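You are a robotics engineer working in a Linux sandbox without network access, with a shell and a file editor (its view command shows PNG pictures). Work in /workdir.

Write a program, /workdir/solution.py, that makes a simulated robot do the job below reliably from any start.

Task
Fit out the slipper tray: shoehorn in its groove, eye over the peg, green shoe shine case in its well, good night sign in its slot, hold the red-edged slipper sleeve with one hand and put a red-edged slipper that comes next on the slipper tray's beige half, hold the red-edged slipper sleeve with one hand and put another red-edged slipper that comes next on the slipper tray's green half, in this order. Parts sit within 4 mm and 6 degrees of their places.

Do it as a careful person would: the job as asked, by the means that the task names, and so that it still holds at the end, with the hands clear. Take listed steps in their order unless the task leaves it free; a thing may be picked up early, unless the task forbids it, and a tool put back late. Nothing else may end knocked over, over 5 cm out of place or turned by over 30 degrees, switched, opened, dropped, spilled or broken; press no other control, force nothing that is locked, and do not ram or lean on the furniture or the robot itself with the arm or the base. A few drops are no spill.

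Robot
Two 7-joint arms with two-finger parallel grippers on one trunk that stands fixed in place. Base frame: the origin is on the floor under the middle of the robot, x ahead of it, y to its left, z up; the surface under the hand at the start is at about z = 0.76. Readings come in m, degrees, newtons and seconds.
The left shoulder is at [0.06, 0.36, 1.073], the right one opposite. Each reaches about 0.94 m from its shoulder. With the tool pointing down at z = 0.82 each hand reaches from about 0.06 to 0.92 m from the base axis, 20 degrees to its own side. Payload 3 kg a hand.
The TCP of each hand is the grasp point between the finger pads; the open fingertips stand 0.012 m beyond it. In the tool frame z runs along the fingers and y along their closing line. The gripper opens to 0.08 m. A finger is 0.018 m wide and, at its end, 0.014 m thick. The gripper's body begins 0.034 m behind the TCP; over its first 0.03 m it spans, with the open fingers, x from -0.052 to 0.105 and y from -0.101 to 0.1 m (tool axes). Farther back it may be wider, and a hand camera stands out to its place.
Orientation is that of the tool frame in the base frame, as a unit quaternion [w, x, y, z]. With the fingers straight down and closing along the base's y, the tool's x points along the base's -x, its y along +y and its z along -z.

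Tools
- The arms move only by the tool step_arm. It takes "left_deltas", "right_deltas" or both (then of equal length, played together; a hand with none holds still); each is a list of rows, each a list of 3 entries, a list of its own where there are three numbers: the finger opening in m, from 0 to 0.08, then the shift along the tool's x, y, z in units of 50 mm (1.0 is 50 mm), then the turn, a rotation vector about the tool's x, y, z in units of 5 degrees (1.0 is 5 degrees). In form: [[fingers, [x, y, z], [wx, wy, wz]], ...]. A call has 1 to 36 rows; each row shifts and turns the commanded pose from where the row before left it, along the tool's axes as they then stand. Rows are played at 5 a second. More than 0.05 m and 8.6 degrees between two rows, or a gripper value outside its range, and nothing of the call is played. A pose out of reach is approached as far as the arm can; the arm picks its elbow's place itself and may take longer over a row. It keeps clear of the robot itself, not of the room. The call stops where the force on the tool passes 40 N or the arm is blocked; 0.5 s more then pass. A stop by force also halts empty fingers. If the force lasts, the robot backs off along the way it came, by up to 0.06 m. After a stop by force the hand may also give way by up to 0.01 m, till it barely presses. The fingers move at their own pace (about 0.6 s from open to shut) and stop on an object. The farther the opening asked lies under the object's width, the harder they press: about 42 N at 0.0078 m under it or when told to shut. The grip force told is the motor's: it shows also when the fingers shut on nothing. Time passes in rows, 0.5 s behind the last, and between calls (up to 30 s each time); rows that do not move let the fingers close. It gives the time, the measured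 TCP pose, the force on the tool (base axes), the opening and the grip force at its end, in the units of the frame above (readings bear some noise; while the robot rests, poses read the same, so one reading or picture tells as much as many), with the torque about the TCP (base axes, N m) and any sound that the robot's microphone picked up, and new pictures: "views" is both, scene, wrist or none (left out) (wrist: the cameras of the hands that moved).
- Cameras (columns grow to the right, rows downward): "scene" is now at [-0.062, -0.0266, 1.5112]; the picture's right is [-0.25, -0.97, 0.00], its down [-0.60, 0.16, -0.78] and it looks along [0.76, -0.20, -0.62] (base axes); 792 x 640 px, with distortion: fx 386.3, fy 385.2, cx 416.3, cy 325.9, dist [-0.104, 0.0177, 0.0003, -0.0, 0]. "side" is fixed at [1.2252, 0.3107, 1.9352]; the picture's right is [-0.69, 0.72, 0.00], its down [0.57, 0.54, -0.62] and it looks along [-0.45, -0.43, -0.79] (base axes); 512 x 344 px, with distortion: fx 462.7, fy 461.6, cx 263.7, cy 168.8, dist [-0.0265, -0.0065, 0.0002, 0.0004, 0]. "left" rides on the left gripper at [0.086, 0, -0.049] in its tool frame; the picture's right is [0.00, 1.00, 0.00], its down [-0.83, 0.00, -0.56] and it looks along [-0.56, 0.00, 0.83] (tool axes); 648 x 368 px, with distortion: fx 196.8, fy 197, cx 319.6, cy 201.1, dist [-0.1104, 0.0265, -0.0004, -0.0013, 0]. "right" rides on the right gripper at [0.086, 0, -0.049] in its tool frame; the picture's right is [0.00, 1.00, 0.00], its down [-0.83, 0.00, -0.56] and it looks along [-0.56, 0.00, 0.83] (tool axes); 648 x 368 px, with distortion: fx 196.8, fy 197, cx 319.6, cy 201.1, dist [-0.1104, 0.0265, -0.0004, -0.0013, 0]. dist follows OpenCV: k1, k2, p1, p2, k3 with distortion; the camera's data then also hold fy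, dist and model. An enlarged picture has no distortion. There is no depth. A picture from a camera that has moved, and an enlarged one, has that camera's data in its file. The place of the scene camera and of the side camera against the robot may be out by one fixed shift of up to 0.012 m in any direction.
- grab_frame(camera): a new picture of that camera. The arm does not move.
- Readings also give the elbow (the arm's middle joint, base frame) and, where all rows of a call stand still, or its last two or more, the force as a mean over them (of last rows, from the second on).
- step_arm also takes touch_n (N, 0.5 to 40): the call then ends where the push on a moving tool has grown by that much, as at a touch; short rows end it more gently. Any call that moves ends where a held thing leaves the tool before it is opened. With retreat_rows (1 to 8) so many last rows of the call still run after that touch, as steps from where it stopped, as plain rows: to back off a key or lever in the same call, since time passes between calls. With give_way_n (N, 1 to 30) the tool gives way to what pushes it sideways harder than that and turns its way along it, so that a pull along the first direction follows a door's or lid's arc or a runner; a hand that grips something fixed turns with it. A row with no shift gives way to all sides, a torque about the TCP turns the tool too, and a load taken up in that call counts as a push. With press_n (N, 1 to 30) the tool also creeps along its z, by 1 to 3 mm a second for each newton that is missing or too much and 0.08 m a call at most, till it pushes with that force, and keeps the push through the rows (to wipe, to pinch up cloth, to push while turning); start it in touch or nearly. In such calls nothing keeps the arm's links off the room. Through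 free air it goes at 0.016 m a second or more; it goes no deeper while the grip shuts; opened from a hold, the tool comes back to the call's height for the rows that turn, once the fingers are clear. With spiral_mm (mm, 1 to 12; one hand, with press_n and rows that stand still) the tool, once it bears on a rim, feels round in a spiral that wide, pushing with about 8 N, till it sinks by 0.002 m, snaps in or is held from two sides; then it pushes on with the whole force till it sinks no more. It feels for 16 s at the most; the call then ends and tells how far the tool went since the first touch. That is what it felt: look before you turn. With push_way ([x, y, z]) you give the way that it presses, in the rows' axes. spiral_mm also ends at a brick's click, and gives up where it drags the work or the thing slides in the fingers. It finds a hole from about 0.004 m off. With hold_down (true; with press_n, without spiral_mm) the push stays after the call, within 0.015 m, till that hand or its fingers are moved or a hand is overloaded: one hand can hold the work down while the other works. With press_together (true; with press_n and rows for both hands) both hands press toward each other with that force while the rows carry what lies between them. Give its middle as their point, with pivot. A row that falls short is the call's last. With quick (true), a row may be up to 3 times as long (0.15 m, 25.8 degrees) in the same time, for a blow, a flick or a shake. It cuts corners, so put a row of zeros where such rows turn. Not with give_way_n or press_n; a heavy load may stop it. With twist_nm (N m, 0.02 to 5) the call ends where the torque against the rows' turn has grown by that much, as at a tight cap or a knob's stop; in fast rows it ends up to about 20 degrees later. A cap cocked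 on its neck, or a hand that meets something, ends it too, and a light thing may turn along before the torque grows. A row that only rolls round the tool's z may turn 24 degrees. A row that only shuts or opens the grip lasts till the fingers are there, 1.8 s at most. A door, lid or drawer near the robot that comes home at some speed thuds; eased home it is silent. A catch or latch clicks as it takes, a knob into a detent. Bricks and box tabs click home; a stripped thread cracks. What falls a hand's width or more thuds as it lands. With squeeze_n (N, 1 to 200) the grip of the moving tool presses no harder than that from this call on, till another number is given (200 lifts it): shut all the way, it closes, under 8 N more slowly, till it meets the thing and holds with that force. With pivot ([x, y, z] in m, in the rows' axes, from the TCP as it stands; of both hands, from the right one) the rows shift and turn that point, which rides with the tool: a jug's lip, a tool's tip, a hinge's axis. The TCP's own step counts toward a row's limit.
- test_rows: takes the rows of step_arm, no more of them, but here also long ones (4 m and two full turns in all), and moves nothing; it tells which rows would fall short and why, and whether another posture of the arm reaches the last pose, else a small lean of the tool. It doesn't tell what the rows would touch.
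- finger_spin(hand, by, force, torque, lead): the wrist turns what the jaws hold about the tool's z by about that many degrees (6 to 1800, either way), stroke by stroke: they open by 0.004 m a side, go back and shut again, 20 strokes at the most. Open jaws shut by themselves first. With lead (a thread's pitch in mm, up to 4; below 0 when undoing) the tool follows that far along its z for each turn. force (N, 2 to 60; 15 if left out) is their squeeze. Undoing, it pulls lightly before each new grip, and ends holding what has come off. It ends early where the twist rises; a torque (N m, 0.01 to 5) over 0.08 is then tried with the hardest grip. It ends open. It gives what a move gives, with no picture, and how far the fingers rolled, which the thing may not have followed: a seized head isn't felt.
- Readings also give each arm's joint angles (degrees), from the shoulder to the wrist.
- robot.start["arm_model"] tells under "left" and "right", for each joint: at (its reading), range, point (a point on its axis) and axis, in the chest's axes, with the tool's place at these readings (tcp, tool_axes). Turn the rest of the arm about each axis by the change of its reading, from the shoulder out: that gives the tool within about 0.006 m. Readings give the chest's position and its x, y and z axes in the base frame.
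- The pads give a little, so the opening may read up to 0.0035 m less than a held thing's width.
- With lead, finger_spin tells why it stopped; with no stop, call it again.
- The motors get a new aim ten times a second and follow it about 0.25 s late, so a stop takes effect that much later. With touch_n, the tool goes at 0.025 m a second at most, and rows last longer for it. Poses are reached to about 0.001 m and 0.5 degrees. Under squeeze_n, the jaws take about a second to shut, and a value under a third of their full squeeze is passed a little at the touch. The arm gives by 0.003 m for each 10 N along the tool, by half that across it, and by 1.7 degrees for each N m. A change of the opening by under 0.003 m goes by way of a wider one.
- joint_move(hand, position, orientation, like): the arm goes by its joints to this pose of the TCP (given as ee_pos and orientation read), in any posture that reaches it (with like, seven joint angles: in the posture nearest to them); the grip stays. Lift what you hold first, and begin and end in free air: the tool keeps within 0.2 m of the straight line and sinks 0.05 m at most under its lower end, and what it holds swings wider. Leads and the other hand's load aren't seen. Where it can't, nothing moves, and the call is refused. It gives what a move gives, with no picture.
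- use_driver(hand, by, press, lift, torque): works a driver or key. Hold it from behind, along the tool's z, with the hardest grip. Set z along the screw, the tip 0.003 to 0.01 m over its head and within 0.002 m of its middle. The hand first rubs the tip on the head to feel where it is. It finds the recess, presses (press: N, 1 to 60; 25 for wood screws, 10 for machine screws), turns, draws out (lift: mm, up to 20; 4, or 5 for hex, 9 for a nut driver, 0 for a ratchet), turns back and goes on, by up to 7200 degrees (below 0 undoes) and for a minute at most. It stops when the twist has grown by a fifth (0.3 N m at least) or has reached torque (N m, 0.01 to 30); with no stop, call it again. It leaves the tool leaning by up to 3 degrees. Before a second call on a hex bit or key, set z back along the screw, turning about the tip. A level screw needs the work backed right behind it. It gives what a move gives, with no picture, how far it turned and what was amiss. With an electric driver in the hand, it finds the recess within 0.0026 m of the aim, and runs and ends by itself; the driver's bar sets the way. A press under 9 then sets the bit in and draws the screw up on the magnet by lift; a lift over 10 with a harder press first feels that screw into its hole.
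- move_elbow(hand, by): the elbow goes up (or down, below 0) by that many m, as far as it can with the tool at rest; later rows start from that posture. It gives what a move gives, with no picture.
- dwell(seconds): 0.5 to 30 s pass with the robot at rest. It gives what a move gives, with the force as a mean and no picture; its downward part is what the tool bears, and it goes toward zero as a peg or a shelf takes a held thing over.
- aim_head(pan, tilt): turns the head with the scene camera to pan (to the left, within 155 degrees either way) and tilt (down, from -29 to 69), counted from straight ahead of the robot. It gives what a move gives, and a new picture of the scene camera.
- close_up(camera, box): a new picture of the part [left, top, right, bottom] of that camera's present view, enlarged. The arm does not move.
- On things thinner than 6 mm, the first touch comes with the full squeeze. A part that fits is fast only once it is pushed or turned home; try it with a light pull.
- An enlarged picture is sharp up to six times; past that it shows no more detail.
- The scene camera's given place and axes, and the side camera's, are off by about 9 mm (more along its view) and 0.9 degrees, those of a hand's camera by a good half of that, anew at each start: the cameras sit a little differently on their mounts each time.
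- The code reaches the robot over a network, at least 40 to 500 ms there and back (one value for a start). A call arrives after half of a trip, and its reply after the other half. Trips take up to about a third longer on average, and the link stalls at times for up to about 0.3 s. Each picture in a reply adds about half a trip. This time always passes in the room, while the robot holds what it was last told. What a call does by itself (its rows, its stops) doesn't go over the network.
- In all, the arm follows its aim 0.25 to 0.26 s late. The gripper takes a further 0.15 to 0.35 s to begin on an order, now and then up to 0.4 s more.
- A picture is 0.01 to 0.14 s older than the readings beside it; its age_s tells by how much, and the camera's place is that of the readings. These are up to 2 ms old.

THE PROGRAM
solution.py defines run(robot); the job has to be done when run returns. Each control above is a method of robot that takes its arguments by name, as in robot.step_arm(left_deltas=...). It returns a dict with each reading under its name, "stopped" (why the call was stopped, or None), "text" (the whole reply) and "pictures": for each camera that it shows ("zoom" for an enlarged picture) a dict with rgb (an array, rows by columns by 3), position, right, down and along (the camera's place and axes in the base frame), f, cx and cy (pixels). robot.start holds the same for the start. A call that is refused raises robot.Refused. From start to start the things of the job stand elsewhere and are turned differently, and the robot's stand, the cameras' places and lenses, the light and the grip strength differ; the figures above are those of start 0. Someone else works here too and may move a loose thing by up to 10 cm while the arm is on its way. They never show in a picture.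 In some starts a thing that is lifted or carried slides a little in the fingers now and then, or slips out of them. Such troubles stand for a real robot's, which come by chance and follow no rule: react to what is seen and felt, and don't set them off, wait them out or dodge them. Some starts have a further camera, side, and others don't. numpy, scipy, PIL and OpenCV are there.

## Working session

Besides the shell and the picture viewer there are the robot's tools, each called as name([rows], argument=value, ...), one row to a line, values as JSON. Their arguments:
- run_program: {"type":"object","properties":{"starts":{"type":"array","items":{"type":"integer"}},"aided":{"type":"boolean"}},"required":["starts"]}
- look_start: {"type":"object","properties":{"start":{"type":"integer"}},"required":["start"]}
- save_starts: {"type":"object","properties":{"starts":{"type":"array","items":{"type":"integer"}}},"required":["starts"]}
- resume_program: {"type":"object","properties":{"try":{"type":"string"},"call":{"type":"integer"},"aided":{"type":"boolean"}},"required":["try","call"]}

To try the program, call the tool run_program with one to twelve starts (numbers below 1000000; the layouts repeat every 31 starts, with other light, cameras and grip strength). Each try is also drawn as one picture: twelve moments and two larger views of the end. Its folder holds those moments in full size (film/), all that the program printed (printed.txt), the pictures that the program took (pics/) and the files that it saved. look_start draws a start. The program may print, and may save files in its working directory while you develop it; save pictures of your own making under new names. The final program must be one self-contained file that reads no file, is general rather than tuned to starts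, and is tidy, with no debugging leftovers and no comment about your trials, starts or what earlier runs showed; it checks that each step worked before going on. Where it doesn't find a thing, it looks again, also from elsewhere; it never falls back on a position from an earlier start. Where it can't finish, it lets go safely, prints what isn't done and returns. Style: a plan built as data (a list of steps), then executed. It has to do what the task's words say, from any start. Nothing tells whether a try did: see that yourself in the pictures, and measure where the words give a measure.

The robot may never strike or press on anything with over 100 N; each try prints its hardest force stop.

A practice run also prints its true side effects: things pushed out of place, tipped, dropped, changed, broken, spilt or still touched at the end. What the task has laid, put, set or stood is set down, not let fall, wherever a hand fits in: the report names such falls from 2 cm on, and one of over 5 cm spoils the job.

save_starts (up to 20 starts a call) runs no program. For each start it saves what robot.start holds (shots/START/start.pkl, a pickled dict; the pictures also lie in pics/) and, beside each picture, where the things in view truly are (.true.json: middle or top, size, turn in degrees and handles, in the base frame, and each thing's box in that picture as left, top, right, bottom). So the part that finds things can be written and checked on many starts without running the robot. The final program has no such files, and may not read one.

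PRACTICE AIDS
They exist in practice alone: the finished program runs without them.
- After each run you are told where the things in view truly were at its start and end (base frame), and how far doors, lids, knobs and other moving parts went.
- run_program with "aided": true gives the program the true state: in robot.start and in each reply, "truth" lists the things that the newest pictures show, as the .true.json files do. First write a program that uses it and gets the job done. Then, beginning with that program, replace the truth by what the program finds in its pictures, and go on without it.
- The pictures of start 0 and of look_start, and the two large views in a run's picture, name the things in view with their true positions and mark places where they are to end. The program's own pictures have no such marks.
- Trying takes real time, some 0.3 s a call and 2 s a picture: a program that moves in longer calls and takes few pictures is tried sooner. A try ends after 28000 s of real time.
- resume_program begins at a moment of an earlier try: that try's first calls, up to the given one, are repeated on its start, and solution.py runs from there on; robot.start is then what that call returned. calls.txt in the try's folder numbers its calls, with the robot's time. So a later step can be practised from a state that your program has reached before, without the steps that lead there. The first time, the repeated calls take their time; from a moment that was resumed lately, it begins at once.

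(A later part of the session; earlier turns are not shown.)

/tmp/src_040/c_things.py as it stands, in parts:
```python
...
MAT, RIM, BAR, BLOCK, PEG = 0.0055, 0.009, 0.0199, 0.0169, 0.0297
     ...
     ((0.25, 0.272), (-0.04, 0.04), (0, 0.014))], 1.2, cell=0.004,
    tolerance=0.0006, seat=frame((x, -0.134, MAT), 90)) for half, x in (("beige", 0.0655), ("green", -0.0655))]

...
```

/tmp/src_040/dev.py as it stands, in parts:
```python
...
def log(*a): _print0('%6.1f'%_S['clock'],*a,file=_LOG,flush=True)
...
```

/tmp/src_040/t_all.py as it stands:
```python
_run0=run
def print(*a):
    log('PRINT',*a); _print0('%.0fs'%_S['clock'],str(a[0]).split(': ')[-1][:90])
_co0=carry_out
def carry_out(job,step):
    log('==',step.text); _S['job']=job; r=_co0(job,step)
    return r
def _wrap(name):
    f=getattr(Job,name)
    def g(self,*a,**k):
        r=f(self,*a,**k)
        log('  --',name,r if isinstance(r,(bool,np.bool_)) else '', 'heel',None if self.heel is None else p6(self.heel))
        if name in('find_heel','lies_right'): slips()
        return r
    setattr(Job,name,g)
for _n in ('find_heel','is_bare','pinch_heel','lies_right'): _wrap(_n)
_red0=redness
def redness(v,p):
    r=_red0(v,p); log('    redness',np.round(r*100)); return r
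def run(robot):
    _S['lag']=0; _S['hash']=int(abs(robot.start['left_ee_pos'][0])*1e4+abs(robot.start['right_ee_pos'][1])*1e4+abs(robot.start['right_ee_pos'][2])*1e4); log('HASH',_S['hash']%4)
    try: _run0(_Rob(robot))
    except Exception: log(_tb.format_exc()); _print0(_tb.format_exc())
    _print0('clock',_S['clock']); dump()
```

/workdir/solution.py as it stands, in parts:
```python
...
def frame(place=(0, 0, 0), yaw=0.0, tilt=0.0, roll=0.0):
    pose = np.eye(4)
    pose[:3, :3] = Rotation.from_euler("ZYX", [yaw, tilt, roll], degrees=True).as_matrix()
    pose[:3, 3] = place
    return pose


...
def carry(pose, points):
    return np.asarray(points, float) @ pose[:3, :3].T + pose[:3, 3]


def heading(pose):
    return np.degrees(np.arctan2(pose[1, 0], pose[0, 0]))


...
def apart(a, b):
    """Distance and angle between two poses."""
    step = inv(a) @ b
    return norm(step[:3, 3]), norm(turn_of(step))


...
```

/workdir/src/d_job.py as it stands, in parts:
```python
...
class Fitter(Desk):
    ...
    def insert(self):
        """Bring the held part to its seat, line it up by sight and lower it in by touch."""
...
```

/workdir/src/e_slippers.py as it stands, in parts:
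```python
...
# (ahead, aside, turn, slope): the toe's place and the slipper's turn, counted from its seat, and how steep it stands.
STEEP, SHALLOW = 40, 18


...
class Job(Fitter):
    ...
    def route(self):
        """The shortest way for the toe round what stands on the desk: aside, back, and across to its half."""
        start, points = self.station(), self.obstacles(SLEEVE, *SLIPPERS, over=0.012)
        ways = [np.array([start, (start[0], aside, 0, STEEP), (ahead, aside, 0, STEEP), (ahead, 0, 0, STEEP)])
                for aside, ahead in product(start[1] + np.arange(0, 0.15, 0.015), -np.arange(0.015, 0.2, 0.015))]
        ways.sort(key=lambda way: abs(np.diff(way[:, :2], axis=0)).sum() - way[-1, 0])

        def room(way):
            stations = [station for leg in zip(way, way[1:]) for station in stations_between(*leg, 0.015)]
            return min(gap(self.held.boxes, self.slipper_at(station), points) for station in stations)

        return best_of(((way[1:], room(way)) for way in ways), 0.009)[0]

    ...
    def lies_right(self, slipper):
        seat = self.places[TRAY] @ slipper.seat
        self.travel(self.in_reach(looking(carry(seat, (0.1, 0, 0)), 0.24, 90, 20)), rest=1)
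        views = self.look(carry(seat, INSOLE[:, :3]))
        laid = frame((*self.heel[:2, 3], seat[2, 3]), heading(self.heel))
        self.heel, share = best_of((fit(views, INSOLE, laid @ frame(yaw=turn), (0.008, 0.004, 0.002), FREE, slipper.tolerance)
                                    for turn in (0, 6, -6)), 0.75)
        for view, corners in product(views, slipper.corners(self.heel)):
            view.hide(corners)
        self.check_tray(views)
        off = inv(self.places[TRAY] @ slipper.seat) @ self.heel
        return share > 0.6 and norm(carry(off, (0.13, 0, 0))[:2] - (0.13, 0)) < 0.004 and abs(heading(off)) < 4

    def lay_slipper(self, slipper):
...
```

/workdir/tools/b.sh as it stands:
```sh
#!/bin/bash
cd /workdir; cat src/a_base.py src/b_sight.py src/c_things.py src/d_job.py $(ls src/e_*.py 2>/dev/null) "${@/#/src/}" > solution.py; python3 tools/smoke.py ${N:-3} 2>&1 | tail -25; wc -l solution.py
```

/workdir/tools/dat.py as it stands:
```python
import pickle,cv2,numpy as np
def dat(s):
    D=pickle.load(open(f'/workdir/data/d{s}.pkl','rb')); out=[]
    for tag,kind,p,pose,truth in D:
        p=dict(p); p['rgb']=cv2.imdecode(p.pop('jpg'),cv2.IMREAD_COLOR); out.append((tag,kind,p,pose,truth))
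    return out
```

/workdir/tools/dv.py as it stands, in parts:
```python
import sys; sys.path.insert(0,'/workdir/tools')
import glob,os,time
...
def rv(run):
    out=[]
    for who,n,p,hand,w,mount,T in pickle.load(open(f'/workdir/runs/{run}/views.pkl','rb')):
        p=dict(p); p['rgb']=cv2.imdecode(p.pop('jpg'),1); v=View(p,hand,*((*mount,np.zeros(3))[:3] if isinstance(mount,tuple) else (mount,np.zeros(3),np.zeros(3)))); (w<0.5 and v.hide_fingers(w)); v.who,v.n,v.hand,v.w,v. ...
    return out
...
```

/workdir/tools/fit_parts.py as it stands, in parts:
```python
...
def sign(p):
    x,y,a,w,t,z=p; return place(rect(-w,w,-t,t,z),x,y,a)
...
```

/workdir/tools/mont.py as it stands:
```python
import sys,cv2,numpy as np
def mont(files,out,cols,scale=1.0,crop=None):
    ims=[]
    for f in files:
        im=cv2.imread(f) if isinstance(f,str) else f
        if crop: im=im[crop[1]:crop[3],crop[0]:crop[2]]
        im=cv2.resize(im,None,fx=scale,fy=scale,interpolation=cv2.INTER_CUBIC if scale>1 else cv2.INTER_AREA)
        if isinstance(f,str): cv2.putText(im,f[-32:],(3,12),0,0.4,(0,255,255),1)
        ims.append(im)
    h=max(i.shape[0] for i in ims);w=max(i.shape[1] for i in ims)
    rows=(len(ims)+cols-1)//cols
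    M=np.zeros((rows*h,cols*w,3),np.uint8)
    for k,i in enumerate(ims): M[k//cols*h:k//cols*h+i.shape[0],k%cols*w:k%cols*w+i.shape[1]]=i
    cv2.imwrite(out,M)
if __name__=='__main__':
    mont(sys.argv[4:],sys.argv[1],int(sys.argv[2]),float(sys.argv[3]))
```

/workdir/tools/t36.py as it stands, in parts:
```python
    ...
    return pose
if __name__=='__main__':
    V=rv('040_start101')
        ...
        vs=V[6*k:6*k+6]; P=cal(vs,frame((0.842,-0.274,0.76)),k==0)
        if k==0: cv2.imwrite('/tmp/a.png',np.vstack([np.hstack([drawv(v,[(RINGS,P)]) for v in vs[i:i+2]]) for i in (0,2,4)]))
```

```bash
cd /workdir && python3 - <<'E'
s=open('src/e_slippers.py').read()
old="""        ways = [np.array([start, (start[0], aside, 0, STEEP), (ahead, aside, 0, STEEP), (ahead, 0, 0, STEEP)])
"""
new="""        past = -np.sign(start[1]) * TOE_LAG
        ways = [np.array([start, (start[0], aside, 0, STEEP), (ahead, aside, 0, STEEP), (ahead, past, 0, STEEP)])
"""
assert old in s; s=s.replace(old,new)
old="STEEP, SHALLOW = 40, 18\n"
s=s.replace(old,"STEEP, SHALLOW, TOE_LAG = 40, 18, 0.0025\n")
old="""        return share > 0.6 and norm(carry(off, (0.13, 0, 0))[:2] - (0.13, 0)) < 0.004 and abs(heading(off)) < 4
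"""
new="""        return share > 0.6 and apart(off @ slipper.middle, slipper.middle)[0] < 0.004 and abs(heading(off)) < 4
"""
assert old in s
open('src/e_slippers.py','w').write(s)
s=open('src/c_things.py').read()
s=s.replace("frame((x, -0.134, MAT), 90)","frame((x, -0.135, MAT), 90)")
open('src/c_things.py','w').write(s)
E
sed -i 's/^SEED=.*/SEED=2; DROPS=("shoehorn","shoe shine case","good night sign"); ALSO=()/' src/t_drop.py; tools/b.sh dev.py t_all.py; cat src/{a_base,b_sight,c_things,d_job,e_slippers,dev,t_all,t_drop}.py > solution.py
```

```text
0 2 ['0s The slipper tray is fitted out.', 'clock 0.0']
1 2 ['0s The slipper tray is fitted out.']
2 3 ['0s The slipper tray is fitted out.']
1641 solution.py
```

run_program(starts=[105,106,107,108,109,110,111,112], aided=true)

```text
start 105: the program ran to its end; ended at 386 s after 244 calls; force stops 0; side effects: none; picture: runs/041_start105/film.png
truly, at the start (base frame, m): shoehorn middle [0.517, -0.14, 0.768], turned 75.0 degrees; shoe shine case middle [0.541, -0.265, 0.773], turned 130.0 degrees; good night sign middle [0.644, -0.226, 0.792], turned -94.0 degrees; red-edged slipper middle [0.59, 0.095, 0.764]; red-edged slipper sleeve middle [0.59, 0.074, 0.769]; slipper tray's beige half top [0.89, -0.324, 0.765], turned -90.0 degrees; red-edged slipper middle [0.59, 0.096, 0.773]; slipper tray's green half top [0.759, -0.324, 0.765], turned -90.0 degrees; sign holder middle [0.644, -0.226, 0.767], turned -94.0 degrees; coaster middle [0.76, 0.145, 0.763], turned -90.0 degrees; sponge middle [0.755, -0.02, 0.776]; coaster middle [0.76, 0.27, 0.763], turned -90.0 degrees
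truly, at the end (base frame, m): shoehorn middle [0.833, -0.145, 0.78], turned -90.0 degrees; shoe shine case middle [0.565, -0.281, 0.773], turned 157.0 degrees; good night sign middle [0.791, -0.269, 0.767], turned -90.0 degrees; red-edged slipper middle [0.59, 0.095, 0.764]; red-edged slipper sleeve middle [0.59, 0.074, 0.769]; slipper tray's beige half top [0.856, -0.324, 0.765], turned -90.0 degrees; red-edged slipper middle [0.59, 0.096, 0.773]; slipper tray's green half top [0.725, -0.323, 0.765], turned -90.0 degrees; slipper tray middle [0.8, -0.3, 0.775], turned -90.0 degrees; sign holder middle [0.638, -0.226, 0.767], turned -90.0 degrees; sponge middle [0.755, -0.02, 0.776]; water bottle middle [1.1, -0.52, 0.847], turned -110.0 degrees; lid middle [1.1, -0.52, 0.931], turned -110.0 degrees; slipper sleeve middle [0.774, -0.659, 0.769]; grey-edged slipper middle [0.776, -0.68, 0.776]; grey-edged slipper middle [0.774, -0.68, 0.764]
DROP shoehorn [0.829, -0.145, 0.807] -> ([0.833, -0.146, 0.78], -90.0, 0, [0.772, 0.788])
61s dropped
101s the fingers met something on their way down to the shoehorn
106s the fingers met something on their way down to the shoehorn
112s the fingers met something on their way down to the shoehorn
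119s the fingers met something on their way down to the shoehorn
FAILED shoehorn
DROP shoe shine case [0.674, -0.187, 0.859] -> ([0.565, -0.281, 0.773], 157.0, 180, [0.76, 0.786])
137s dropped
177s the shoe shine case is nowhere to be seen
216s the shoe shine case is nowhere to be seen
257s the shoe shine case is nowhere to be seen
297s the shoe shine case is nowhere to be seen
FAILED shoe shine case
DROP good night sign [0.814, -0.288, 0.828] -> ([0.791, -0.269, 0.767], -90.0, 90, [0.765, 0.77])
378s dropped
380s out of reach
382s out of reach
383s out of reach
385s out of reach
FAILED good night sign

start 106: the program ran to its end; ended at 560 s after 366 calls; force stops 0; side effects: none; picture: runs/041_start106/film.png
truly, at the start (base frame, m): shoehorn middle [0.538, -0.203, 0.768], turned -165.0 degrees; shoe shine case middle [0.63, -0.301, 0.773], turned -82.0 degrees; good night sign middle [0.632, -0.166, 0.792], turned -97.0 degrees; red-edged slipper middle [0.59, 0.096, 0.773]; red-edged slipper sleeve middle [0.59, 0.074, 0.769]; slipper tray's beige half top [0.89, -0.324, 0.765], turned -90.0 degrees; red-edged slipper middle [0.59, 0.095, 0.764]; slipper tray's green half top [0.759, -0.324, 0.765], turned -90.0 degrees; coaster middle [0.76, 0.145, 0.763], turned -90.0 degrees; coaster middle [0.76, 0.27, 0.763], turned -90.0 degrees; sponge middle [0.755, -0.02, 0.776]; sign holder middle [0.632, -0.166, 0.767], turned -97.0 degrees; wooden tray middle [0.99, 0.115, 0.791], turned -90.0 degrees
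truly, at the end (base frame, m): shoehorn middle [0.828, -0.148, 0.78], turned -90.0 degrees; shoe shine case middle [0.787, -0.274, 0.778], turned -106.0 degrees; good night sign middle [0.898, -0.343, 0.775], turned -81.0 degrees; red-edged slipper middle [0.59, 0.096, 0.773]; red-edged slipper sleeve middle [0.59, 0.074, 0.769]; slipper tray's beige half top [0.851, -0.326, 0.765], turned -91.0 degrees; red-edged slipper middle [0.59, 0.095, 0.764]; slipper tray's green half top [0.72, -0.325, 0.765], turned -91.0 degrees; slipper tray middle [0.795, -0.302, 0.775], turned -91.0 degrees; sign holder middle [0.631, -0.166, 0.767], turned -96.0 degrees; sponge middle [0.755, -0.02, 0.776]
DROP shoehorn [0.629, -0.265, 0.853] -> ([0.655, -0.225, 0.777], -86.0, 3, [0.765, 0.789])
56s dropped
99s the shoehorn slipped out of the fingers
OK shoehorn
DROP shoe shine case [0.735, -0.147, 0.816] -> ([0.709, -0.248, 0.795], -101.0, 90, [0.765, 0.825])
177s dropped
217s the shoe shine case is nowhere to be seen
256s the shoe shine case is nowhere to be seen
296s the shoe shine case is nowhere to be seen
336s the shoe shine case is nowhere to be seen
FAILED shoe shine case
DROP good night sign [0.775, -0.248, 0.829] -> ([0.776, -0.249, 0.818], -93.0, 5, [0.788, 0.849])
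354s dropped
396s the held thing left the tool; the commanded pose is now the measured one
488s there is no way to grip the good night sign
524s the fallen sign is nowhere to be seen
558s the fallen sign is nowhere to be seen
FAILED good night sign

start 107: the program ran to its end; ended at 412 s after 260 calls; force stops 0; side effects: none; picture: runs/041_start107/film.png
truly, at the start (base frame, m): shoehorn middle [0.488, -0.075, 0.768], turned 0.0 degrees; shoe shine case middle [0.546, -0.014, 0.773], turned 5.0 degrees; good night sign middle [0.614, -0.085, 0.792], turned -103.0 degrees; red-edged slipper middle [0.59, 0.246, 0.773]; red-edged slipper sleeve middle [0.59, 0.224, 0.769]; slipper tray's beige half top [0.89, -0.174, 0.765], turned -90.0 degrees; red-edged slipper middle [0.59, 0.245, 0.764]; slipper tray's green half top [0.759, -0.174, 0.765], turned -90.0 degrees; coaster middle [0.76, 0.295, 0.763], turned -90.0 degrees; sponge middle [0.755, 0.13, 0.776]; coaster middle [0.76, 0.42, 0.763], turned -90.0 degrees; sign holder middle [0.614, -0.085, 0.767], turned -103.0 degrees; slipper tray middle [0.834, -0.15, 0.775], turned -90.0 degrees
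truly, at the end (base frame, m): shoehorn middle [0.832, 0.004, 0.78], turned -91.0 degrees; shoe shine case middle [0.699, 0.005, 0.785], turned 89.0 degrees; good night sign middle [0.889, -0.172, 0.767], turned -92.0 degrees; red-edged slipper middle [0.59, 0.246, 0.773]; red-edged slipper sleeve middle [0.59, 0.224, 0.769]; slipper tray's beige half top [0.854, -0.175, 0.765], turned -91.0 degrees; red-edged slipper middle [0.59, 0.245, 0.764]; slipper tray's green half top [0.723, -0.173, 0.765], turned -91.0 degrees; slipper tray middle [0.798, -0.15, 0.775], turned -91.0 degrees; sign holder middle [0.613, -0.085, 0.767], turned -103.0 degrees; slipper sleeve middle [0.774, -0.509, 0.769]; grey-edged slipper middle [0.776, -0.53, 0.776]; grey-edged slipper middle [0.774, -0.531, 0.764]; lid middle [1.1, -0.37, 0.931], turned -110.0 degrees; coaster middle [0.76, 0.42, 0.763], turned -90.0 degrees; lid middle [1.105, -0.44, 0.931], turned -95.0 degrees
DROP shoehorn [0.778, 0.002, 0.854] -> ([0.754, -0.011, 0.788], -168.0, 0, [0.78, 0.796])
59s dropped
OK shoehorn
DROP shoe shine case [0.648, 0.004, 0.814] -> ([0.598, 0.024, 0.773], 55.0, 0, [0.76, 0.786])
130s dropped
OK shoe shine case
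DROP good night sign [0.92, -0.176, 0.826] -> ([0.889, -0.172, 0.767], -92.0, 90, [0.765, 0.77])
179s dropped
235s the good night sign is nowhere to be seen
294s the good night sign is nowhere to be seen
353s the good night sign is nowhere to be seen
409s the good night sign is nowhere to be seen
FAILED good night sign

start 108: the program ran to its end; ended at 1103 s after 605 calls; force stops 0; side effects: none; picture: runs/041_start108/film.png
truly, at the start (base frame, m): shoehorn middle [0.516, -0.056, 0.768], turned 3.0 degrees; shoe shine case middle [0.629, -0.224, 0.773], turned -7.0 degrees; good night sign middle [0.619, -0.033, 0.792], turned -70.0 degrees; red-edged slipper middle [0.59, 0.246, 0.773]; red-edged slipper sleeve middle [0.59, 0.224, 0.769]; slipper tray's beige half top [0.89, -0.174, 0.765], turned -90.0 degrees; red-edged slipper middle [0.59, 0.245, 0.764]; slipper tray's green half top [0.759, -0.174, 0.765], turned -90.0 degrees; sponge middle [0.755, 0.13, 0.776]; sign holder middle [0.619, -0.033, 0.767], turned -70.0 degrees; coaster middle [0.76, 0.295, 0.763], turned -90.0 degrees; slipper tray middle [0.834, -0.15, 0.775], turned -90.0 degrees; coaster middle [0.76, 0.42, 0.763], turned -90.0 degrees
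truly, at the end (base frame, m): shoehorn middle [0.832, 0.002, 0.78], turned -91.0 degrees; shoe shine case middle [0.698, 0.004, 0.785], turned -91.0 degrees; good night sign middle [0.846, -0.141, 0.792], turned -86.0 degrees; red-edged slipper middle [0.59, 0.246, 0.773]; red-edged slipper sleeve middle [0.59, 0.224, 0.769]; slipper tray's beige half top [0.855, -0.175, 0.765], turned -91.0 degrees; red-edged slipper middle [0.59, 0.245, 0.764]; slipper tray's green half top [0.724, -0.173, 0.765], turned -91.0 degrees; sign holder middle [0.619, -0.033, 0.767], turned -71.0 degrees; slipper tray middle [0.799, -0.15, 0.775], turned -91.0 degrees; sponge middle [0.755, 0.13, 0.776]; coaster middle [0.76, 0.295, 0.763], turned -90.0 degrees; coaster middle [0.76, 0.42, 0.763], turned -90.0 degrees
DROP shoehorn [0.571, -0.086, 0.823] -> ([0.546, -0.059, 0.768], 3.0, 0, [0.76, 0.776])
71s dropped
OK shoehorn
DROP shoe shine case [0.7, 0.046, 0.853] -> ([0.672, -0.061, 0.78], -6.0, 8, [0.765, 0.796])
160s dropped
OK shoe shine case
DROP good night sign [0.845, -0.141, 0.829] -> ([0.846, -0.141, 0.792], -86.0, 0, [0.765, 0.82])
242s dropped
459s there is no way to grip the good night sign
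685s there is no way to grip the good night sign
906s there is no way to grip the good night sign
1095s there is no way to grip the good night sign
FAILED good night sign

start 109: the program ran to its end; ended at 500 s after 288 calls; force stops 0; side effects: none; picture: runs/041_start109/film.png
truly, at the start (base frame, m): shoehorn middle [0.525, -0.149, 0.768], turned -58.0 degrees; shoe shine case middle [0.64, -0.145, 0.773], turned -3.0 degrees; good night sign middle [0.647, 0.009, 0.792], turned -103.0 degrees; red-edged slipper middle [0.59, 0.245, 0.764]; red-edged slipper sleeve middle [0.59, 0.224, 0.769]; slipper tray's beige half top [0.89, -0.174, 0.765], turned -90.0 degrees; red-edged slipper middle [0.59, 0.246, 0.773]; slipper tray's green half top [0.759, -0.174, 0.765], turned -90.0 degrees; sign holder middle [0.647, 0.009, 0.767], turned -103.0 degrees; slipper tray middle [0.834, -0.15, 0.775], turned -90.0 degrees; sponge middle [0.755, 0.13, 0.776]; coaster middle [0.76, 0.295, 0.763], turned -90.0 degrees; slipper sleeve middle [0.774, -0.509, 0.769]; grey-edged slipper middle [0.776, -0.53, 0.776]; coaster middle [0.76, 0.42, 0.763], turned -90.0 degrees; grey-edged slipper middle [0.774, -0.53, 0.764]
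truly, at the end (base frame, m): shoehorn middle [0.728, -0.047, 0.775], turned -81.0 degrees; shoe shine case middle [0.687, 0.007, 0.79], turned -93.0 degrees; good night sign middle [0.926, -0.181, 0.792], turned -93.0 degrees; red-edged slipper middle [0.59, 0.245, 0.764]; red-edged slipper sleeve middle [0.59, 0.224, 0.769]; slipper tray's beige half top [0.848, -0.177, 0.765], turned -93.0 degrees; red-edged slipper middle [0.59, 0.246, 0.773]; slipper tray's green half top [0.717, -0.171, 0.765], turned -93.0 degrees; slipper tray middle [0.793, -0.151, 0.775], turned -93.0 degrees; night light middle [1.135, -0.21, 0.835], turned -90.0 degrees; water bottle middle [1.1, -0.37, 0.847], turned -110.0 degrees; lid middle [1.1, -0.37, 0.931], turned -110.0 degrees; water bottle middle [1.105, -0.44, 0.847], turned -95.0 degrees; lid middle [1.105, -0.44, 0.931], turned -95.0 degrees; sign holder middle [0.638, 0.009, 0.767], turned -94.0 degrees; sponge middle [0.755, 0.13, 0.776]
DROP shoehorn [0.759, -0.032, 0.823] -> ([0.728, -0.048, 0.775], -81.0, 2, [0.765, 0.785])
76s dropped
111s there is no way to grip the shoehorn
133s there is no way to grip the shoehorn
155s there is no way to grip the shoehorn
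176s there is no way to grip the shoehorn
FAILED shoehorn
DROP shoe shine case [0.701, 0.049, 0.859] -> ([0.687, 0.007, 0.79], -93.0, 10, [0.772, 0.808])
202s dropped
242s the shoe shine case is nowhere to be seen
285s the shoe shine case is nowhere to be seen
370s the shoe shine case is nowhere to be seen
427s the shoe shine case is nowhere to be seen
FAILED shoe shine case
DROP good night sign [0.742, -0.059, 0.858] -> ([0.79, -0.141, 0.767], -175.0, 90, [0.765, 0.77])
449s dropped
OK good night sign

start 110: the program ran to its end; ended at 366 s after 250 calls; force stops 0; side effects: none; picture: runs/041_start110/film.png
truly, at the start (base frame, m): shoehorn middle [0.52, -0.058, 0.768], turned -62.0 degrees; shoe shine case middle [0.609, -0.176, 0.773], turned 45.0 degrees; good night sign middle [0.639, -0.078, 0.792], turned -100.0 degrees; red-edged slipper middle [0.59, 0.195, 0.764]; red-edged slipper sleeve middle [0.59, 0.174, 0.769]; slipper tray's beige half top [0.89, -0.224, 0.765], turned -90.0 degrees; red-edged slipper middle [0.59, 0.196, 0.773]; slipper tray's green half top [0.759, -0.224, 0.765], turned -90.0 degrees; coaster middle [0.76, 0.245, 0.763], turned -90.0 degrees; sponge middle [0.755, 0.08, 0.776]; coaster middle [0.76, 0.37, 0.763], turned -90.0 degrees; sign holder middle [0.639, -0.078, 0.767], turned -100.0 degrees
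truly, at the end (base frame, m): shoehorn middle [0.84, -0.049, 0.78], turned 89.0 degrees; shoe shine case middle [0.708, 0.043, 0.773], turned 10.0 degrees; good night sign middle [0.938, -0.229, 0.792], turned -92.0 degrees; red-edged slipper middle [0.59, 0.195, 0.764]; red-edged slipper sleeve middle [0.59, 0.174, 0.769]; slipper tray's beige half top [0.859, -0.227, 0.765], turned -91.0 degrees; red-edged slipper middle [0.59, 0.196, 0.773]; slipper tray's green half top [0.728, -0.223, 0.765], turned -91.0 degrees; slipper tray middle [0.803, -0.201, 0.775], turned -91.0 degrees; night light middle [1.135, -0.26, 0.835], turned -90.0 degrees; water bottle middle [1.1, -0.42, 0.847], turned -110.0 degrees; lid middle [1.1, -0.42, 0.931], turned -110.0 degrees; water bottle middle [1.105, -0.49, 0.847], turned -95.0 degrees; lid middle [1.105, -0.49, 0.931], turned -95.0 degrees; sign holder middle [0.639, -0.078, 0.767], turned -99.0 degrees; slipper sleeve middle [0.95, -0.579, 0.769]
DROP shoehorn [0.636, -0.058, 0.854] -> ([0.674, -0.106, 0.782], 158.0, 170, [0.76, 0.803])
54s dropped
OK shoehorn
DROP shoe shine case [0.708, -0.006, 0.813] -> ([0.708, 0.043, 0.773], 10.0, 180, [0.76, 0.786])
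143s dropped
180s the shoe shine case is nowhere to be seen
220s the shoe shine case is nowhere to be seen
250s out of reach
288s the shoe shine case is nowhere to be seen
FAILED shoe shine case
DROP good night sign [0.818, -0.173, 0.832] -> ([0.786, -0.17, 0.767], -95.0, 90, [0.765, 0.77])
312s dropped
OK good night sign

start 111: the program ran to its end; ended at 276 s after 203 calls; force stops 0; side effects: none; picture: runs/041_start111/film.png
truly, at the start (base frame, m): shoehorn middle [0.556, -0.119, 0.768], turned -171.0 degrees; shoe shine case middle [0.601, -0.33, 0.773], turned 72.0 degrees; good night sign middle [0.638, -0.186, 0.792], turned -106.0 degrees; red-edged slipper middle [0.59, 0.145, 0.764]; red-edged slipper sleeve middle [0.59, 0.124, 0.769]; slipper tray's beige half top [0.89, -0.274, 0.765], turned -90.0 degrees; red-edged slipper middle [0.59, 0.146, 0.773]; slipper tray's green half top [0.759, -0.274, 0.765], turned -90.0 degrees; sign holder middle [0.638, -0.186, 0.767], turned -106.0 degrees; sponge middle [0.755, 0.03, 0.776]; coaster middle [0.76, 0.195, 0.763], turned -90.0 degrees; coaster middle [0.76, 0.32, 0.763], turned -90.0 degrees; slipper tray middle [0.834, -0.25, 0.775], turned -90.0 degrees; slipper sleeve middle [0.774, -0.609, 0.769]; grey-edged slipper middle [0.776, -0.63, 0.776]; grey-edged slipper middle [0.774, -0.63, 0.764]
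truly, at the end (base frame, m): shoehorn middle [0.836, -0.096, 0.78], turned -92.0 degrees; shoe shine case middle [0.703, -0.093, 0.785], turned 89.0 degrees; good night sign middle [0.879, -0.277, 0.767], turned -89.0 degrees; red-edged slipper middle [0.59, 0.145, 0.764]; red-edged slipper sleeve middle [0.59, 0.124, 0.769]; slipper tray's beige half top [0.857, -0.274, 0.765], turned -91.0 degrees; red-edged slipper middle [0.59, 0.146, 0.773]; slipper tray's green half top [0.726, -0.272, 0.765], turned -91.0 degrees; slipper tray middle [0.801, -0.249, 0.775], turned -91.0 degrees; sign holder middle [0.633, -0.185, 0.767], turned -101.0 degrees; sponge middle [0.755, 0.03, 0.776]; coaster middle [0.76, 0.32, 0.763], turned -90.0 degrees; lid middle [1.1, -0.47, 0.931], turned -110.0 degrees; slipper sleeve middle [0.774, -0.609, 0.769]
DROP shoehorn [0.583, -0.113, 0.854] -> ([0.556, -0.118, 0.768], -171.0, 0, [0.76, 0.776])
53s dropped
OK shoehorn
DROP shoe shine case [0.661, -0.229, 0.862] -> ([0.603, -0.329, 0.773], 72.0, 0, [0.76, 0.786])
104s dropped
OK shoe shine case
DROP good night sign [0.923, -0.274, 0.827] -> ([0.816, -0.243, 0.792], -95.0, 0, [0.765, 0.82])
154s dropped
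182s the held thing left the tool; the commanded pose is now the measured one
212s the fallen sign is nowhere to be seen
242s the fallen sign is nowhere to be seen
274s the fallen sign is nowhere to be seen
FAILED good night sign

start 112: the program ran to its end; ended at 417 s after 268 calls; force stops 0; side effects: none; picture: runs/041_start112/film.png
truly, at the start (base frame, m): shoehorn middle [0.472, -0.092, 0.768], turned 4.0 degrees; shoe shine case middle [0.621, -0.246, 0.773], turned 51.0 degrees; good night sign middle [0.596, -0.052, 0.792], turned -99.0 degrees; red-edged slipper middle [0.59, 0.245, 0.764]; red-edged slipper sleeve middle [0.59, 0.224, 0.769]; slipper tray's beige half top [0.89, -0.174, 0.765], turned -90.0 degrees; red-edged slipper middle [0.59, 0.246, 0.773]; slipper tray's green half top [0.759, -0.174, 0.765], turned -90.0 degrees; sponge middle [0.755, 0.13, 0.776]; coaster middle [0.76, 0.295, 0.763], turned -90.0 degrees; sign holder middle [0.596, -0.052, 0.767], turned -99.0 degrees; coaster middle [0.76, 0.42, 0.763], turned -90.0 degrees
truly, at the end (base frame, m): shoehorn middle [0.751, -0.027, 0.79], turned 94.0 degrees; shoe shine case middle [0.696, 0.006, 0.785], turned 90.0 degrees; good night sign middle [0.931, -0.175, 0.792], turned -91.0 degrees; red-edged slipper middle [0.59, 0.245, 0.764]; red-edged slipper sleeve middle [0.59, 0.224, 0.769]; slipper tray's beige half top [0.853, -0.174, 0.765], turned -91.0 degrees; red-edged slipper middle [0.59, 0.246, 0.773]; slipper tray's green half top [0.722, -0.173, 0.765], turned -91.0 degrees; slipper tray middle [0.797, -0.15, 0.775], turned -91.0 degrees; night light middle [1.135, -0.21, 0.835], turned -90.0 degrees; water bottle middle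 [1.1, -0.37, 0.847], turned -110.0 degrees; lid middle [1.1, -0.37, 0.931], turned -110.0 degrees; water bottle middle [1.105, -0.44, 0.847], turned -95.0 degrees; lid middle [1.105, -0.44, 0.931], turned -95.0 degrees; sponge middle [0.755, 0.13, 0.776]; sign holder middle [0.595, -0.052, 0.767], turned -98.0 degrees
DROP shoehorn [0.767, 0.001, 0.853] -> ([0.726, -0.006, 0.788], -156.0, 0, [0.78, 0.796])
54s dropped
99s the held thing left the tool; the commanded pose is now the measured one
133s the shoehorn is nowhere to be seen
229s the shoehorn is nowhere to be seen
285s the shoehorn is nowhere to be seen
FAILED shoehorn
DROP shoe shine case [0.64, -0.102, 0.814] -> ([0.619, -0.203, 0.773], 46.0, 0, [0.76, 0.786])
303s dropped
OK shoe shine case
DROP good night sign [0.666, -0.077, 0.828] -> ([0.646, -0.077, 0.77], -92.0, 105, [0.76, 0.779])
368s dropped
OK good night sign
```

```bash
cd /workdir && cat > tools/t39.py <<'E'
import re,glob,sys,numpy as np
tot=0;ev=0;holds=0
for run in sorted(glob.glob('runs/0[234]*_*')):
    try: L=open(run+'/log.txt').read().split('\n')
    except: continue
    t0=None;step=''; had=False; n=0
    if not any('grip<pick' in l for l in L): continue
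    tot+=1
    for i,l in enumerate(L):
        if '== ' in l: step=l.split('== ')[1][:28]
        if 'grip<pick' in l or 'grip<pinch_heel' in l: t0=float(l.split()[0]); holds+=1; n+=1
        if ('PRINT' in l and ('held thing left' in l or 'slipped out' in l)) and t0 and 'left arm' not in l:
            prev=[x for x in L[:i] if ' #' in x and ' r ' in x][-1]
            print(run[5:],step[8:],'hold',n,'dt %.1f'%(float(l.split()[0])-t0),re.sub(' +',' ',prev.split('#')[1])[:75]); had=True
    ev+=had
print(tot,ev,holds)
E
python3 tools/t39.py
```

```text
027_start18  sleeve and put a sl hold 4 dt 4.3 114 move<draw_out<lay_slipper r 9 [ 586. -142.5 853. 88.4 -0.3 0.2] F [0.1,
031_start31 shoehorn in its groo hold 1 dt 8.5 36 move<travel<insert r 36 [ 780.8 -165.5 830.9 129.6 24.6 0.2] F [0.3, 0.1
031_start44  sleeve and put a sl hold 5 dt 21.8 133 move<_spread<lay_slipper r 10 [ 851.4 -481.6 822. 88.7 4.4 -1. ] F [-0.
031_start49 shoehorn in its groo hold 1 dt 2.6 36 move<travel<insert r 14 [ 559.4 -128.8 795.2 99.6 25.3 -0. ] F [0.2, -0.
031_start59  sleeve and put a sl hold 4 dt 20.6 156 move<_spread<lay_slipper r 10 [ 837. -346.9 839.5 88.1 6.2 0.2] F [-0.3
032_start47  sleeve and put a sl hold 7 dt 14.2 223 move<lead<_bth r 21 [ 698.5 -261.6 948.5 88.6 20. 0.4] F [1.1, 0.4, -1.
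033_start11 shoehorn in its groo hold 2 dt 4.1 54 move<_drop_move<travel r 11 [ 705.9 -244.5 830.3 190.6 24.4 0.1] F [0.6,
033_start11 shoehorn in its groo hold 3 dt 4.3 76 move<_drop_move<travel r 13 [ 670.9 -271.4 830.3 190.1 24.5 -0. ] F [0.9
034_start16 good night sign in i hold 3 dt 3.4 68 move<_drop_move<travel r 14 [ 802.2 -216.2 839.7 127.7 40.1 0.7] F [-0.8
037_start67 shoe shine case in i hold 3 dt 4.8 78 move<travel<lay_down r 15 [ 829.5 -250.8 842.4 179.6 -0.4 -7.2] F [1.1, 
040_start100 shoehorn in its groo hold 1 dt 2.4 42 move<travel<insert r 36 [524.5 -64.1 833.2 -95.7 25.4 0.2] F [0.1, -0.4,
040_start102 shoehorn in its groo hold 1 dt 2.4 46 move<travel<insert r 32 [ 499.3 -275. 815.6 -57. 24.8 0.1] F [0.4, 1.3, 
040_start67 shoehorn in its groo hold 2 dt 3.5 47 move<travel<insert r 14 [789. -72.9 823.8 143.7 25.1 0.4] F [0.6, -0.9, 
040_start67 shoe shine case in i hold 4 dt 4.4 82 move<travel<lay_down r 15 [ 795.2 -211.2 870.6 168.8 -0.5 -6.4] F [1.5, 
040_start68 shoehorn in its groo hold 2 dt 2.3 51 move<travel<insert r 15 [ 721.2 -189.2 801.8 89.1 25. 0.1] F [-0.1, -0.2
040_start68 shoehorn in its groo hold 3 dt 4.8 65 move<travel<insert r 15 [828.4 -12.9 823.2 172.1 24.7 0.3] F [-0.2, 0.2,
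041_start106 shoehorn in its groo hold 3 dt 10.0 76 move<_drop_move<shift_over r 5 [ 836.7 -147.6 825.1 179.6 24.8 0.1] F [-
041_start106 good night sign in i hold 6 dt 48.4 265 move<_drop_move<shift_over r 5 [ 916.7 -327.5 849.2 179.2 41.5 -2. ] F 
041_start111 good night sign in i hold 6 dt 3.1 149 move<_drop_move<travel r 6 [ 924.4 -276.1 838.1 178.4 39.9 -0.3] F [-0.
041_start112 shoehorn in its groo hold 2 dt 3.5 65 move<_drop_move<travel r 11 [815.2 -1.5 824. 165.8 24.8 0.2] F [0.1, -1.
91 16 422
```

```bash
cd /workdir && cat > tools/ep.sh <<'E'
#!/bin/bash
# ep.sh run nth-DROP lines
awk -v n=$2 '/ DROP /{c++} c>=n' /workdir/runs/$1/log.txt | sed -e 's/ q \[[^]]*\]//' -e 's/  */ /g' -e 's/\[ /[/g' -e 's/ F \[[^]]*\]//' | awk '!(/ fit / && $6<0.55 && $5=="share")' | cut -c1-${W:-150} | head -${3:-40}
E
chmod +x tools/ep.sh; tools/ep.sh 041_start107 3 32; echo; tools/ep.sh 041_start105 3 30
```

```text
 179.1 DROP good night sign [919.7 -176.4 838.5 179. 40.3 -0.5] part [920. -176.1 798. 0.2 -0.3 -0.9]
 179.1 TRUE {'name': 'good night sign', 'centre': [0.889, -0.172, 0.767], 'yaw': -92.0, 'tilt': 90, 'foot_top_z': [0.765, 0.77]}
 179.1 PRINT put the good night sign in its slot: dropped
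 180.3 #122 move<_drop_move<regroup r 1 [919.1 -175.7 849.2 179. 40.3 -0.5] w80.1/0.1 g0/22 
 183.7 #123 move<_drop_move<travel r 13 [812.2 -227. 852.9 89.9 25.2 0.2] w80.1/0.1 g0/22 
 183.7 fit rummage #124 share 0.59 change [-7.7 -8. -7.8 -4.2 -3.8 -1.5] at [925. -413.6 751.9 -0.3 -6.2 88.5]
 186.5 #125 move<_drop_move<travel r 5 [755.1 -84.6 852.9 89.9 25.2 0.1] w80.1/0.1 g0/22 
 186.5 fit rummage #126 share 0.73 change [2.2 -1. -2.2 -0.7 3.3 -2.4] at [891.8 -171.9 763. -0.7 3.3 -2.4]
 186.5 fit rummage #126 share 0.63 change [-2.1 0.9 -1.9 0.8 -3.6 -2.4] at [891.6 -171.8 763.3 5.6 1.3 177.5]
 186.5 fit rummage #128 share 0.58 change [-0.4 0.2 0.5 0.7 0.6 0.6] at [891.4 -171.6 763.5 0. 3.9 -1.8]
 190.1 #129 move<_drop_move<travel r 5 [719.6 -217.5 851.6 90. 25.1 -0.1] w80.1/0.1 g0/22 
 193.0 #131 move<_drop_move<travel r 6 [723. -42.6 853.2 90. 25.1 -0.1] w80.1/0.1 g0/23 
 193.0 fit rummage #132 share 0.72 change [7.2 -2.8 -4.1 -1. 2.7 -2.6] at [894.7 -173.7 761.1 -1. 2.7 -2.6]
 193.0 fit rummage #132 share 0.63 change [-7.2 2.7 -4. 1. -2.8 -2.7] at [894.7 -173.7 761.2 4.4 1.6 177.3]
 193.0 fit rummage #134 share 0.60 change [0.1 0. -0. 0.3 0.5 0.1] at [894.8 -173.7 761.1 -0.7 3.1 -2.6]
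 196.2 #135 move<_drop_move<travel r 4 [614. -54.9 846.7 90. 25. -0.2] w80.1/0.1 g0/22 
 198.7 #137 move<_drop_move<travel r 4 [723.3 -42.7 852.8 90. 25. 0. ] w80.1/0.1 g0/23 
 201.4 #139 move<_drop_move<travel r 6 [720.5 -219.1 852.2 90. 25.1 -0.1] w80.1/0.1 g0/22 
 201.4 fit rummage #140 share 0.61 change [-24.2 -7.8 -3.1 -0.7 24.4 0.6] at [747.6 -357.8 761.4 -20.2 18.4 91.1]
 204.0 #141 move<_drop_move<travel r 5 [753.6 -84.3 853.2 90. 24.8 0.2] w80.1/0.1 g0/22 
 206.6 #143 move<_drop_move<travel r 5 [814. -228.3 850.6 90. 24.8 0.2] w80.1/0.1 g0/22 
 210.5 #145 move<_drop_move<travel r 11 [660.6 -200.5 1052.2 0. 22. 0.2] w80.1/0.1 g0/22 
 210.5 spot good night sign None
 214.0 #147 move<_drop_move<travel r 6 [615.6 -420. 1054. 0.1 24.8 0.2] w80.1/0.1 g0/22 
 214.0 spot good night sign None
 218.5 #149 move<_drop_move<travel r 11 [570.3 27.2 1048.4 24.9 14.9 -0.2] w80.1/0.1 g0/22 
 218.5 spot good night sign None
 222.6 #151 move<_drop_move<travel r 9 [599.3 -153.4 1055. 90.2 24.9 0.5] w80.1/0.1 g0/22 
 222.6 spot good night sign None
 229.6 #153 move<_drop_move<travel r 23 [599.9 66.9 1041.7 -90.3 41.8 -0.1] w80.1/0.1 g0/22 
 229.6 spot good night sign None
 234.6 #155 move<_drop_move<travel r 13 [721.4 -250.2 1024. 0.5 -0. 0.2] w80.1/0.1 g0/22 

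 377.8 DROP good night sign [815.5 -288.3 840. 179.6 35.9 0.2] part [812. -288.4 800.6 -0.1 4.3 -0.5]
 377.8 TRUE {'name': 'good night sign', 'centre': [0.791, -0.269, 0.767], 'yaw': -90.0, 'tilt': 90, 'foot_top_z': [0.765, 0.77]}
 377.8 PRINT put the good night sign in its slot: dropped
 378.9 #236 move<_drop_move<regroup r 1 [815.1 -288. 850.8 179.6 35.9 0.2] w80.0/0.0 g0/19 
 379.8 #237 move<_drop_move<travel r 13 [815.2 -288. 850.9 179.6 35.9 0.2] w80.0/0.0 g0/18 
 379.8 PRINT put the good night sign in its slot: the right arm did not arrive: out of reach
 380.6 #238 move<_drop_move<regroup r 1 [815.2 -288. 850.9 179.6 35.9 0.2] w80.0/0.0 g0/19 
 381.5 #239 move<_drop_move<travel r 13 [814.1 -287.2 851.9 178.8 36.3 0.3] w80.0/0.0 g0/19 
 381.5 PRINT put the good night sign in its slot: the right arm did not arrive: out of reach
 382.3 #240 move<_drop_move<regroup r 1 [814.3 -287.2 852. 178.8 36.3 0.3] w80.0/0.0 g0/19 
 383.1 #241 move<_drop_move<travel r 12 [813.2 -287.2 853. 177.5 36.4 -0.3] w80.0/0.0 g0/19 
 383.1 PRINT put the good night sign in its slot: the right arm did not arrive: out of reach
 384.0 #242 move<_drop_move<regroup r 1 [813.2 -287.2 852.8 177.5 36.4 -0.3] w80.0/0.0 g0/19 
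 384.8 #243 move<_drop_move<travel r 12 [813.1 -286.8 853.7 176.8 36.2 -0.4] w80.0/0.0 g0/19 
 384.8 PRINT put the good night sign in its slot: the right arm did not arrive: out of reach
 384.8 TRUE {'name': 'good night sign', 'centre': [0.791, -0.269, 0.767], 'yaw': -90.0, 'tilt': 90, 'foot_top_z': [0.765, 0.77]}
 385.6 #244 move<_drop_move<regroup r 1 [813.2 -286.9 853.7 176.8 36.2 -0.4] w80.0/0.0 g0/19 
```

```bash
cd /workdir && grep -B12 -A6 " DROP good" runs/041_start105/log.txt | cut -c1-220 | sed 's/  */ /g'; cat > /tmp/m.py <<'E'
import sys; sys.path.insert(0,'/workdir/tools')
from dv import *
def show(items,out='/tmp/a.png',cols=2):
    ims=[]
    for run,n in items:
        for v in rv(run):
            if v.n==n:
                im=np.clip(v.picture['rgb'][...,::-1]*1.3,0,255).astype(np.uint8); im=cv2.resize(im,(648,368)); cv2.putText(im,f'{run} {n}',(5,15),0,0.5,(0,255,255)); ims.append(im)
    while len(ims)%cols: ims.append(ims[0]*0)
    cv2.imwrite(out,np.vstack([np.hstack(ims[i:i+cols]) for i in range(0,len(ims),cols)]))
if __name__=='__main__': show([('041_start107',128),('041_start107',134)])
E
cp /tmp/m.py tools/show.py; python3 tools/show.py
```

```text
 359.8 fit <genexpr> #226 share 0.46 change [-3.6 0.3 0.5 0.6 3.4 -0.3] at [ 644.2 -225.5 765.3 0.6 3.4 -0.6]
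 359.8 fit <genexpr> #226 share 0.28 change [ 2.8 0. 16.9 5.1 4.8 -1.6] at [ 638.6 -225.7 781.7 5.2 4.7 -1.9]
 359.8 fit <genexpr> #226 share 0.14 change [ 7.9 5. 0.4 2.9 -6.1 0.9] at [ 691.1 -212.7 765.9 1.5 -6.6 -23.4]
 359.8 fit <genexpr> #226 share 0.44 change [-32.5 22.3 -20.4 18.1 31.9 -2.8] at [ 635.3 -203. 745.1 16.5 32.7 2.6]
 363.8 #227 move<_drop_move<pick r 2 [ 644.8 -227.9 839.9 180.1 29.1 0.3] F [0.5, 0.0, -0.4] w80.0/80.3 g0/0 q [42, 40, -40, 108, -119, -19, -40] 
 366.3 #228 feel<pick<fit_part r 9 [ 645.2 -226.6 805.1 180.2 29.2 0.4] F [-0.1, 0.4, 0.1] w80.0/80.3 g0/0 q [34, 40, -30, 108, -117, -13, -45] 
 368.2 #229 grip<pick<fit_part r 2 [ 645.2 -226.6 805.2 180.2 29.2 0.4] F [0.1, 0.4, 0.5] w80.0/69.8 g0/24 q [34, 40, -30, 108, -117, -13, -45] 
 369.4 #230 move<_drop_move<nudge r 3 [ 645. -225.8 820.7 180.2 29.2 0.4] F [0.8, 0.3, 0.2] w80.0/69.8 g0/24 q [38, 40, -36, 108, -117, -16, -43] 
 371.6 #231 _drop_move<travel<insert r 4 [ 764.5 -269.1 839.3 180.1 33.7 0.3] F [-0.4, -1.4, -0.5] w80.0/69.8 g0/24 q [32, 60, -46, 78, -114, -31, -36] 
 373.4 #232 _drop_move<travel<insert r 4 [ 764.5 -269.1 839.2 180.1 33.7 0.3] F [0.0, -0.2, 0.3] w80.0/75.7 g0/0 q [32, 60, -46, 78, -114, -31, -36] 
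 376.1 #233 _drop_move<travel<insert r 5 [ 764.5 -269.1 839.2 180.1 33.7 0.3] F [-0.5, 0.4, 0.6] w80.0/0.0 g0/18 q [32, 60, -46, 78, -114, -31, -36] 
 377.8 #234 _drop_move<travel<insert r 3 [ 815.5 -288.3 840. 179.6 35.9 0.2] F [-0.7, -0.1, -0.2] w80.0/0.0 g0/19 q [14, 67, -18, 46, -163, -33, 1] 
 377.8 DROP good night sign [ 815.5 -288.3 840. 179.6 35.9 0.2] part [ 812. -288.4 800.6 -0.1 4.3 -0.5]
 377.8 TRUE {'name': 'good night sign', 'centre': [0.791, -0.269, 0.767], 'yaw': -90.0, 'tilt': 90, 'foot_top_z': [0.765, 0.77]}
 377.8 PRINT put the good night sign in its slot: dropped
 378.9 #236 move<_drop_move<regroup r 1 [ 815.1 -288. 850.8 179.6 35.9 0.2] F [-0.4, -0.4, 0.3] w80.0/0.0 g0/19 q [14, 66, -18, 46, -163, -34, 0] 
 379.8 #237 move<_drop_move<travel r 13 [ 815.2 -288. 850.9 179.6 35.9 0.2] F [1.1, -0.7, 0.5] w80.0/0.0 g0/18 q [14, 66, -18, 46, -163, -34, 0] 
 379.8 PRINT put the good night sign in its slot: the right arm did not arrive: out of reach
 380.6 #238 move<_drop_move<regroup r 1 [ 815.2 -288. 850.9 179.6 35.9 0.2] F [-0.3, -0.1, -0.3] w80.0/0.0 g0/19 q [14, 66, -18, 46, -163, -34, 0] 
```

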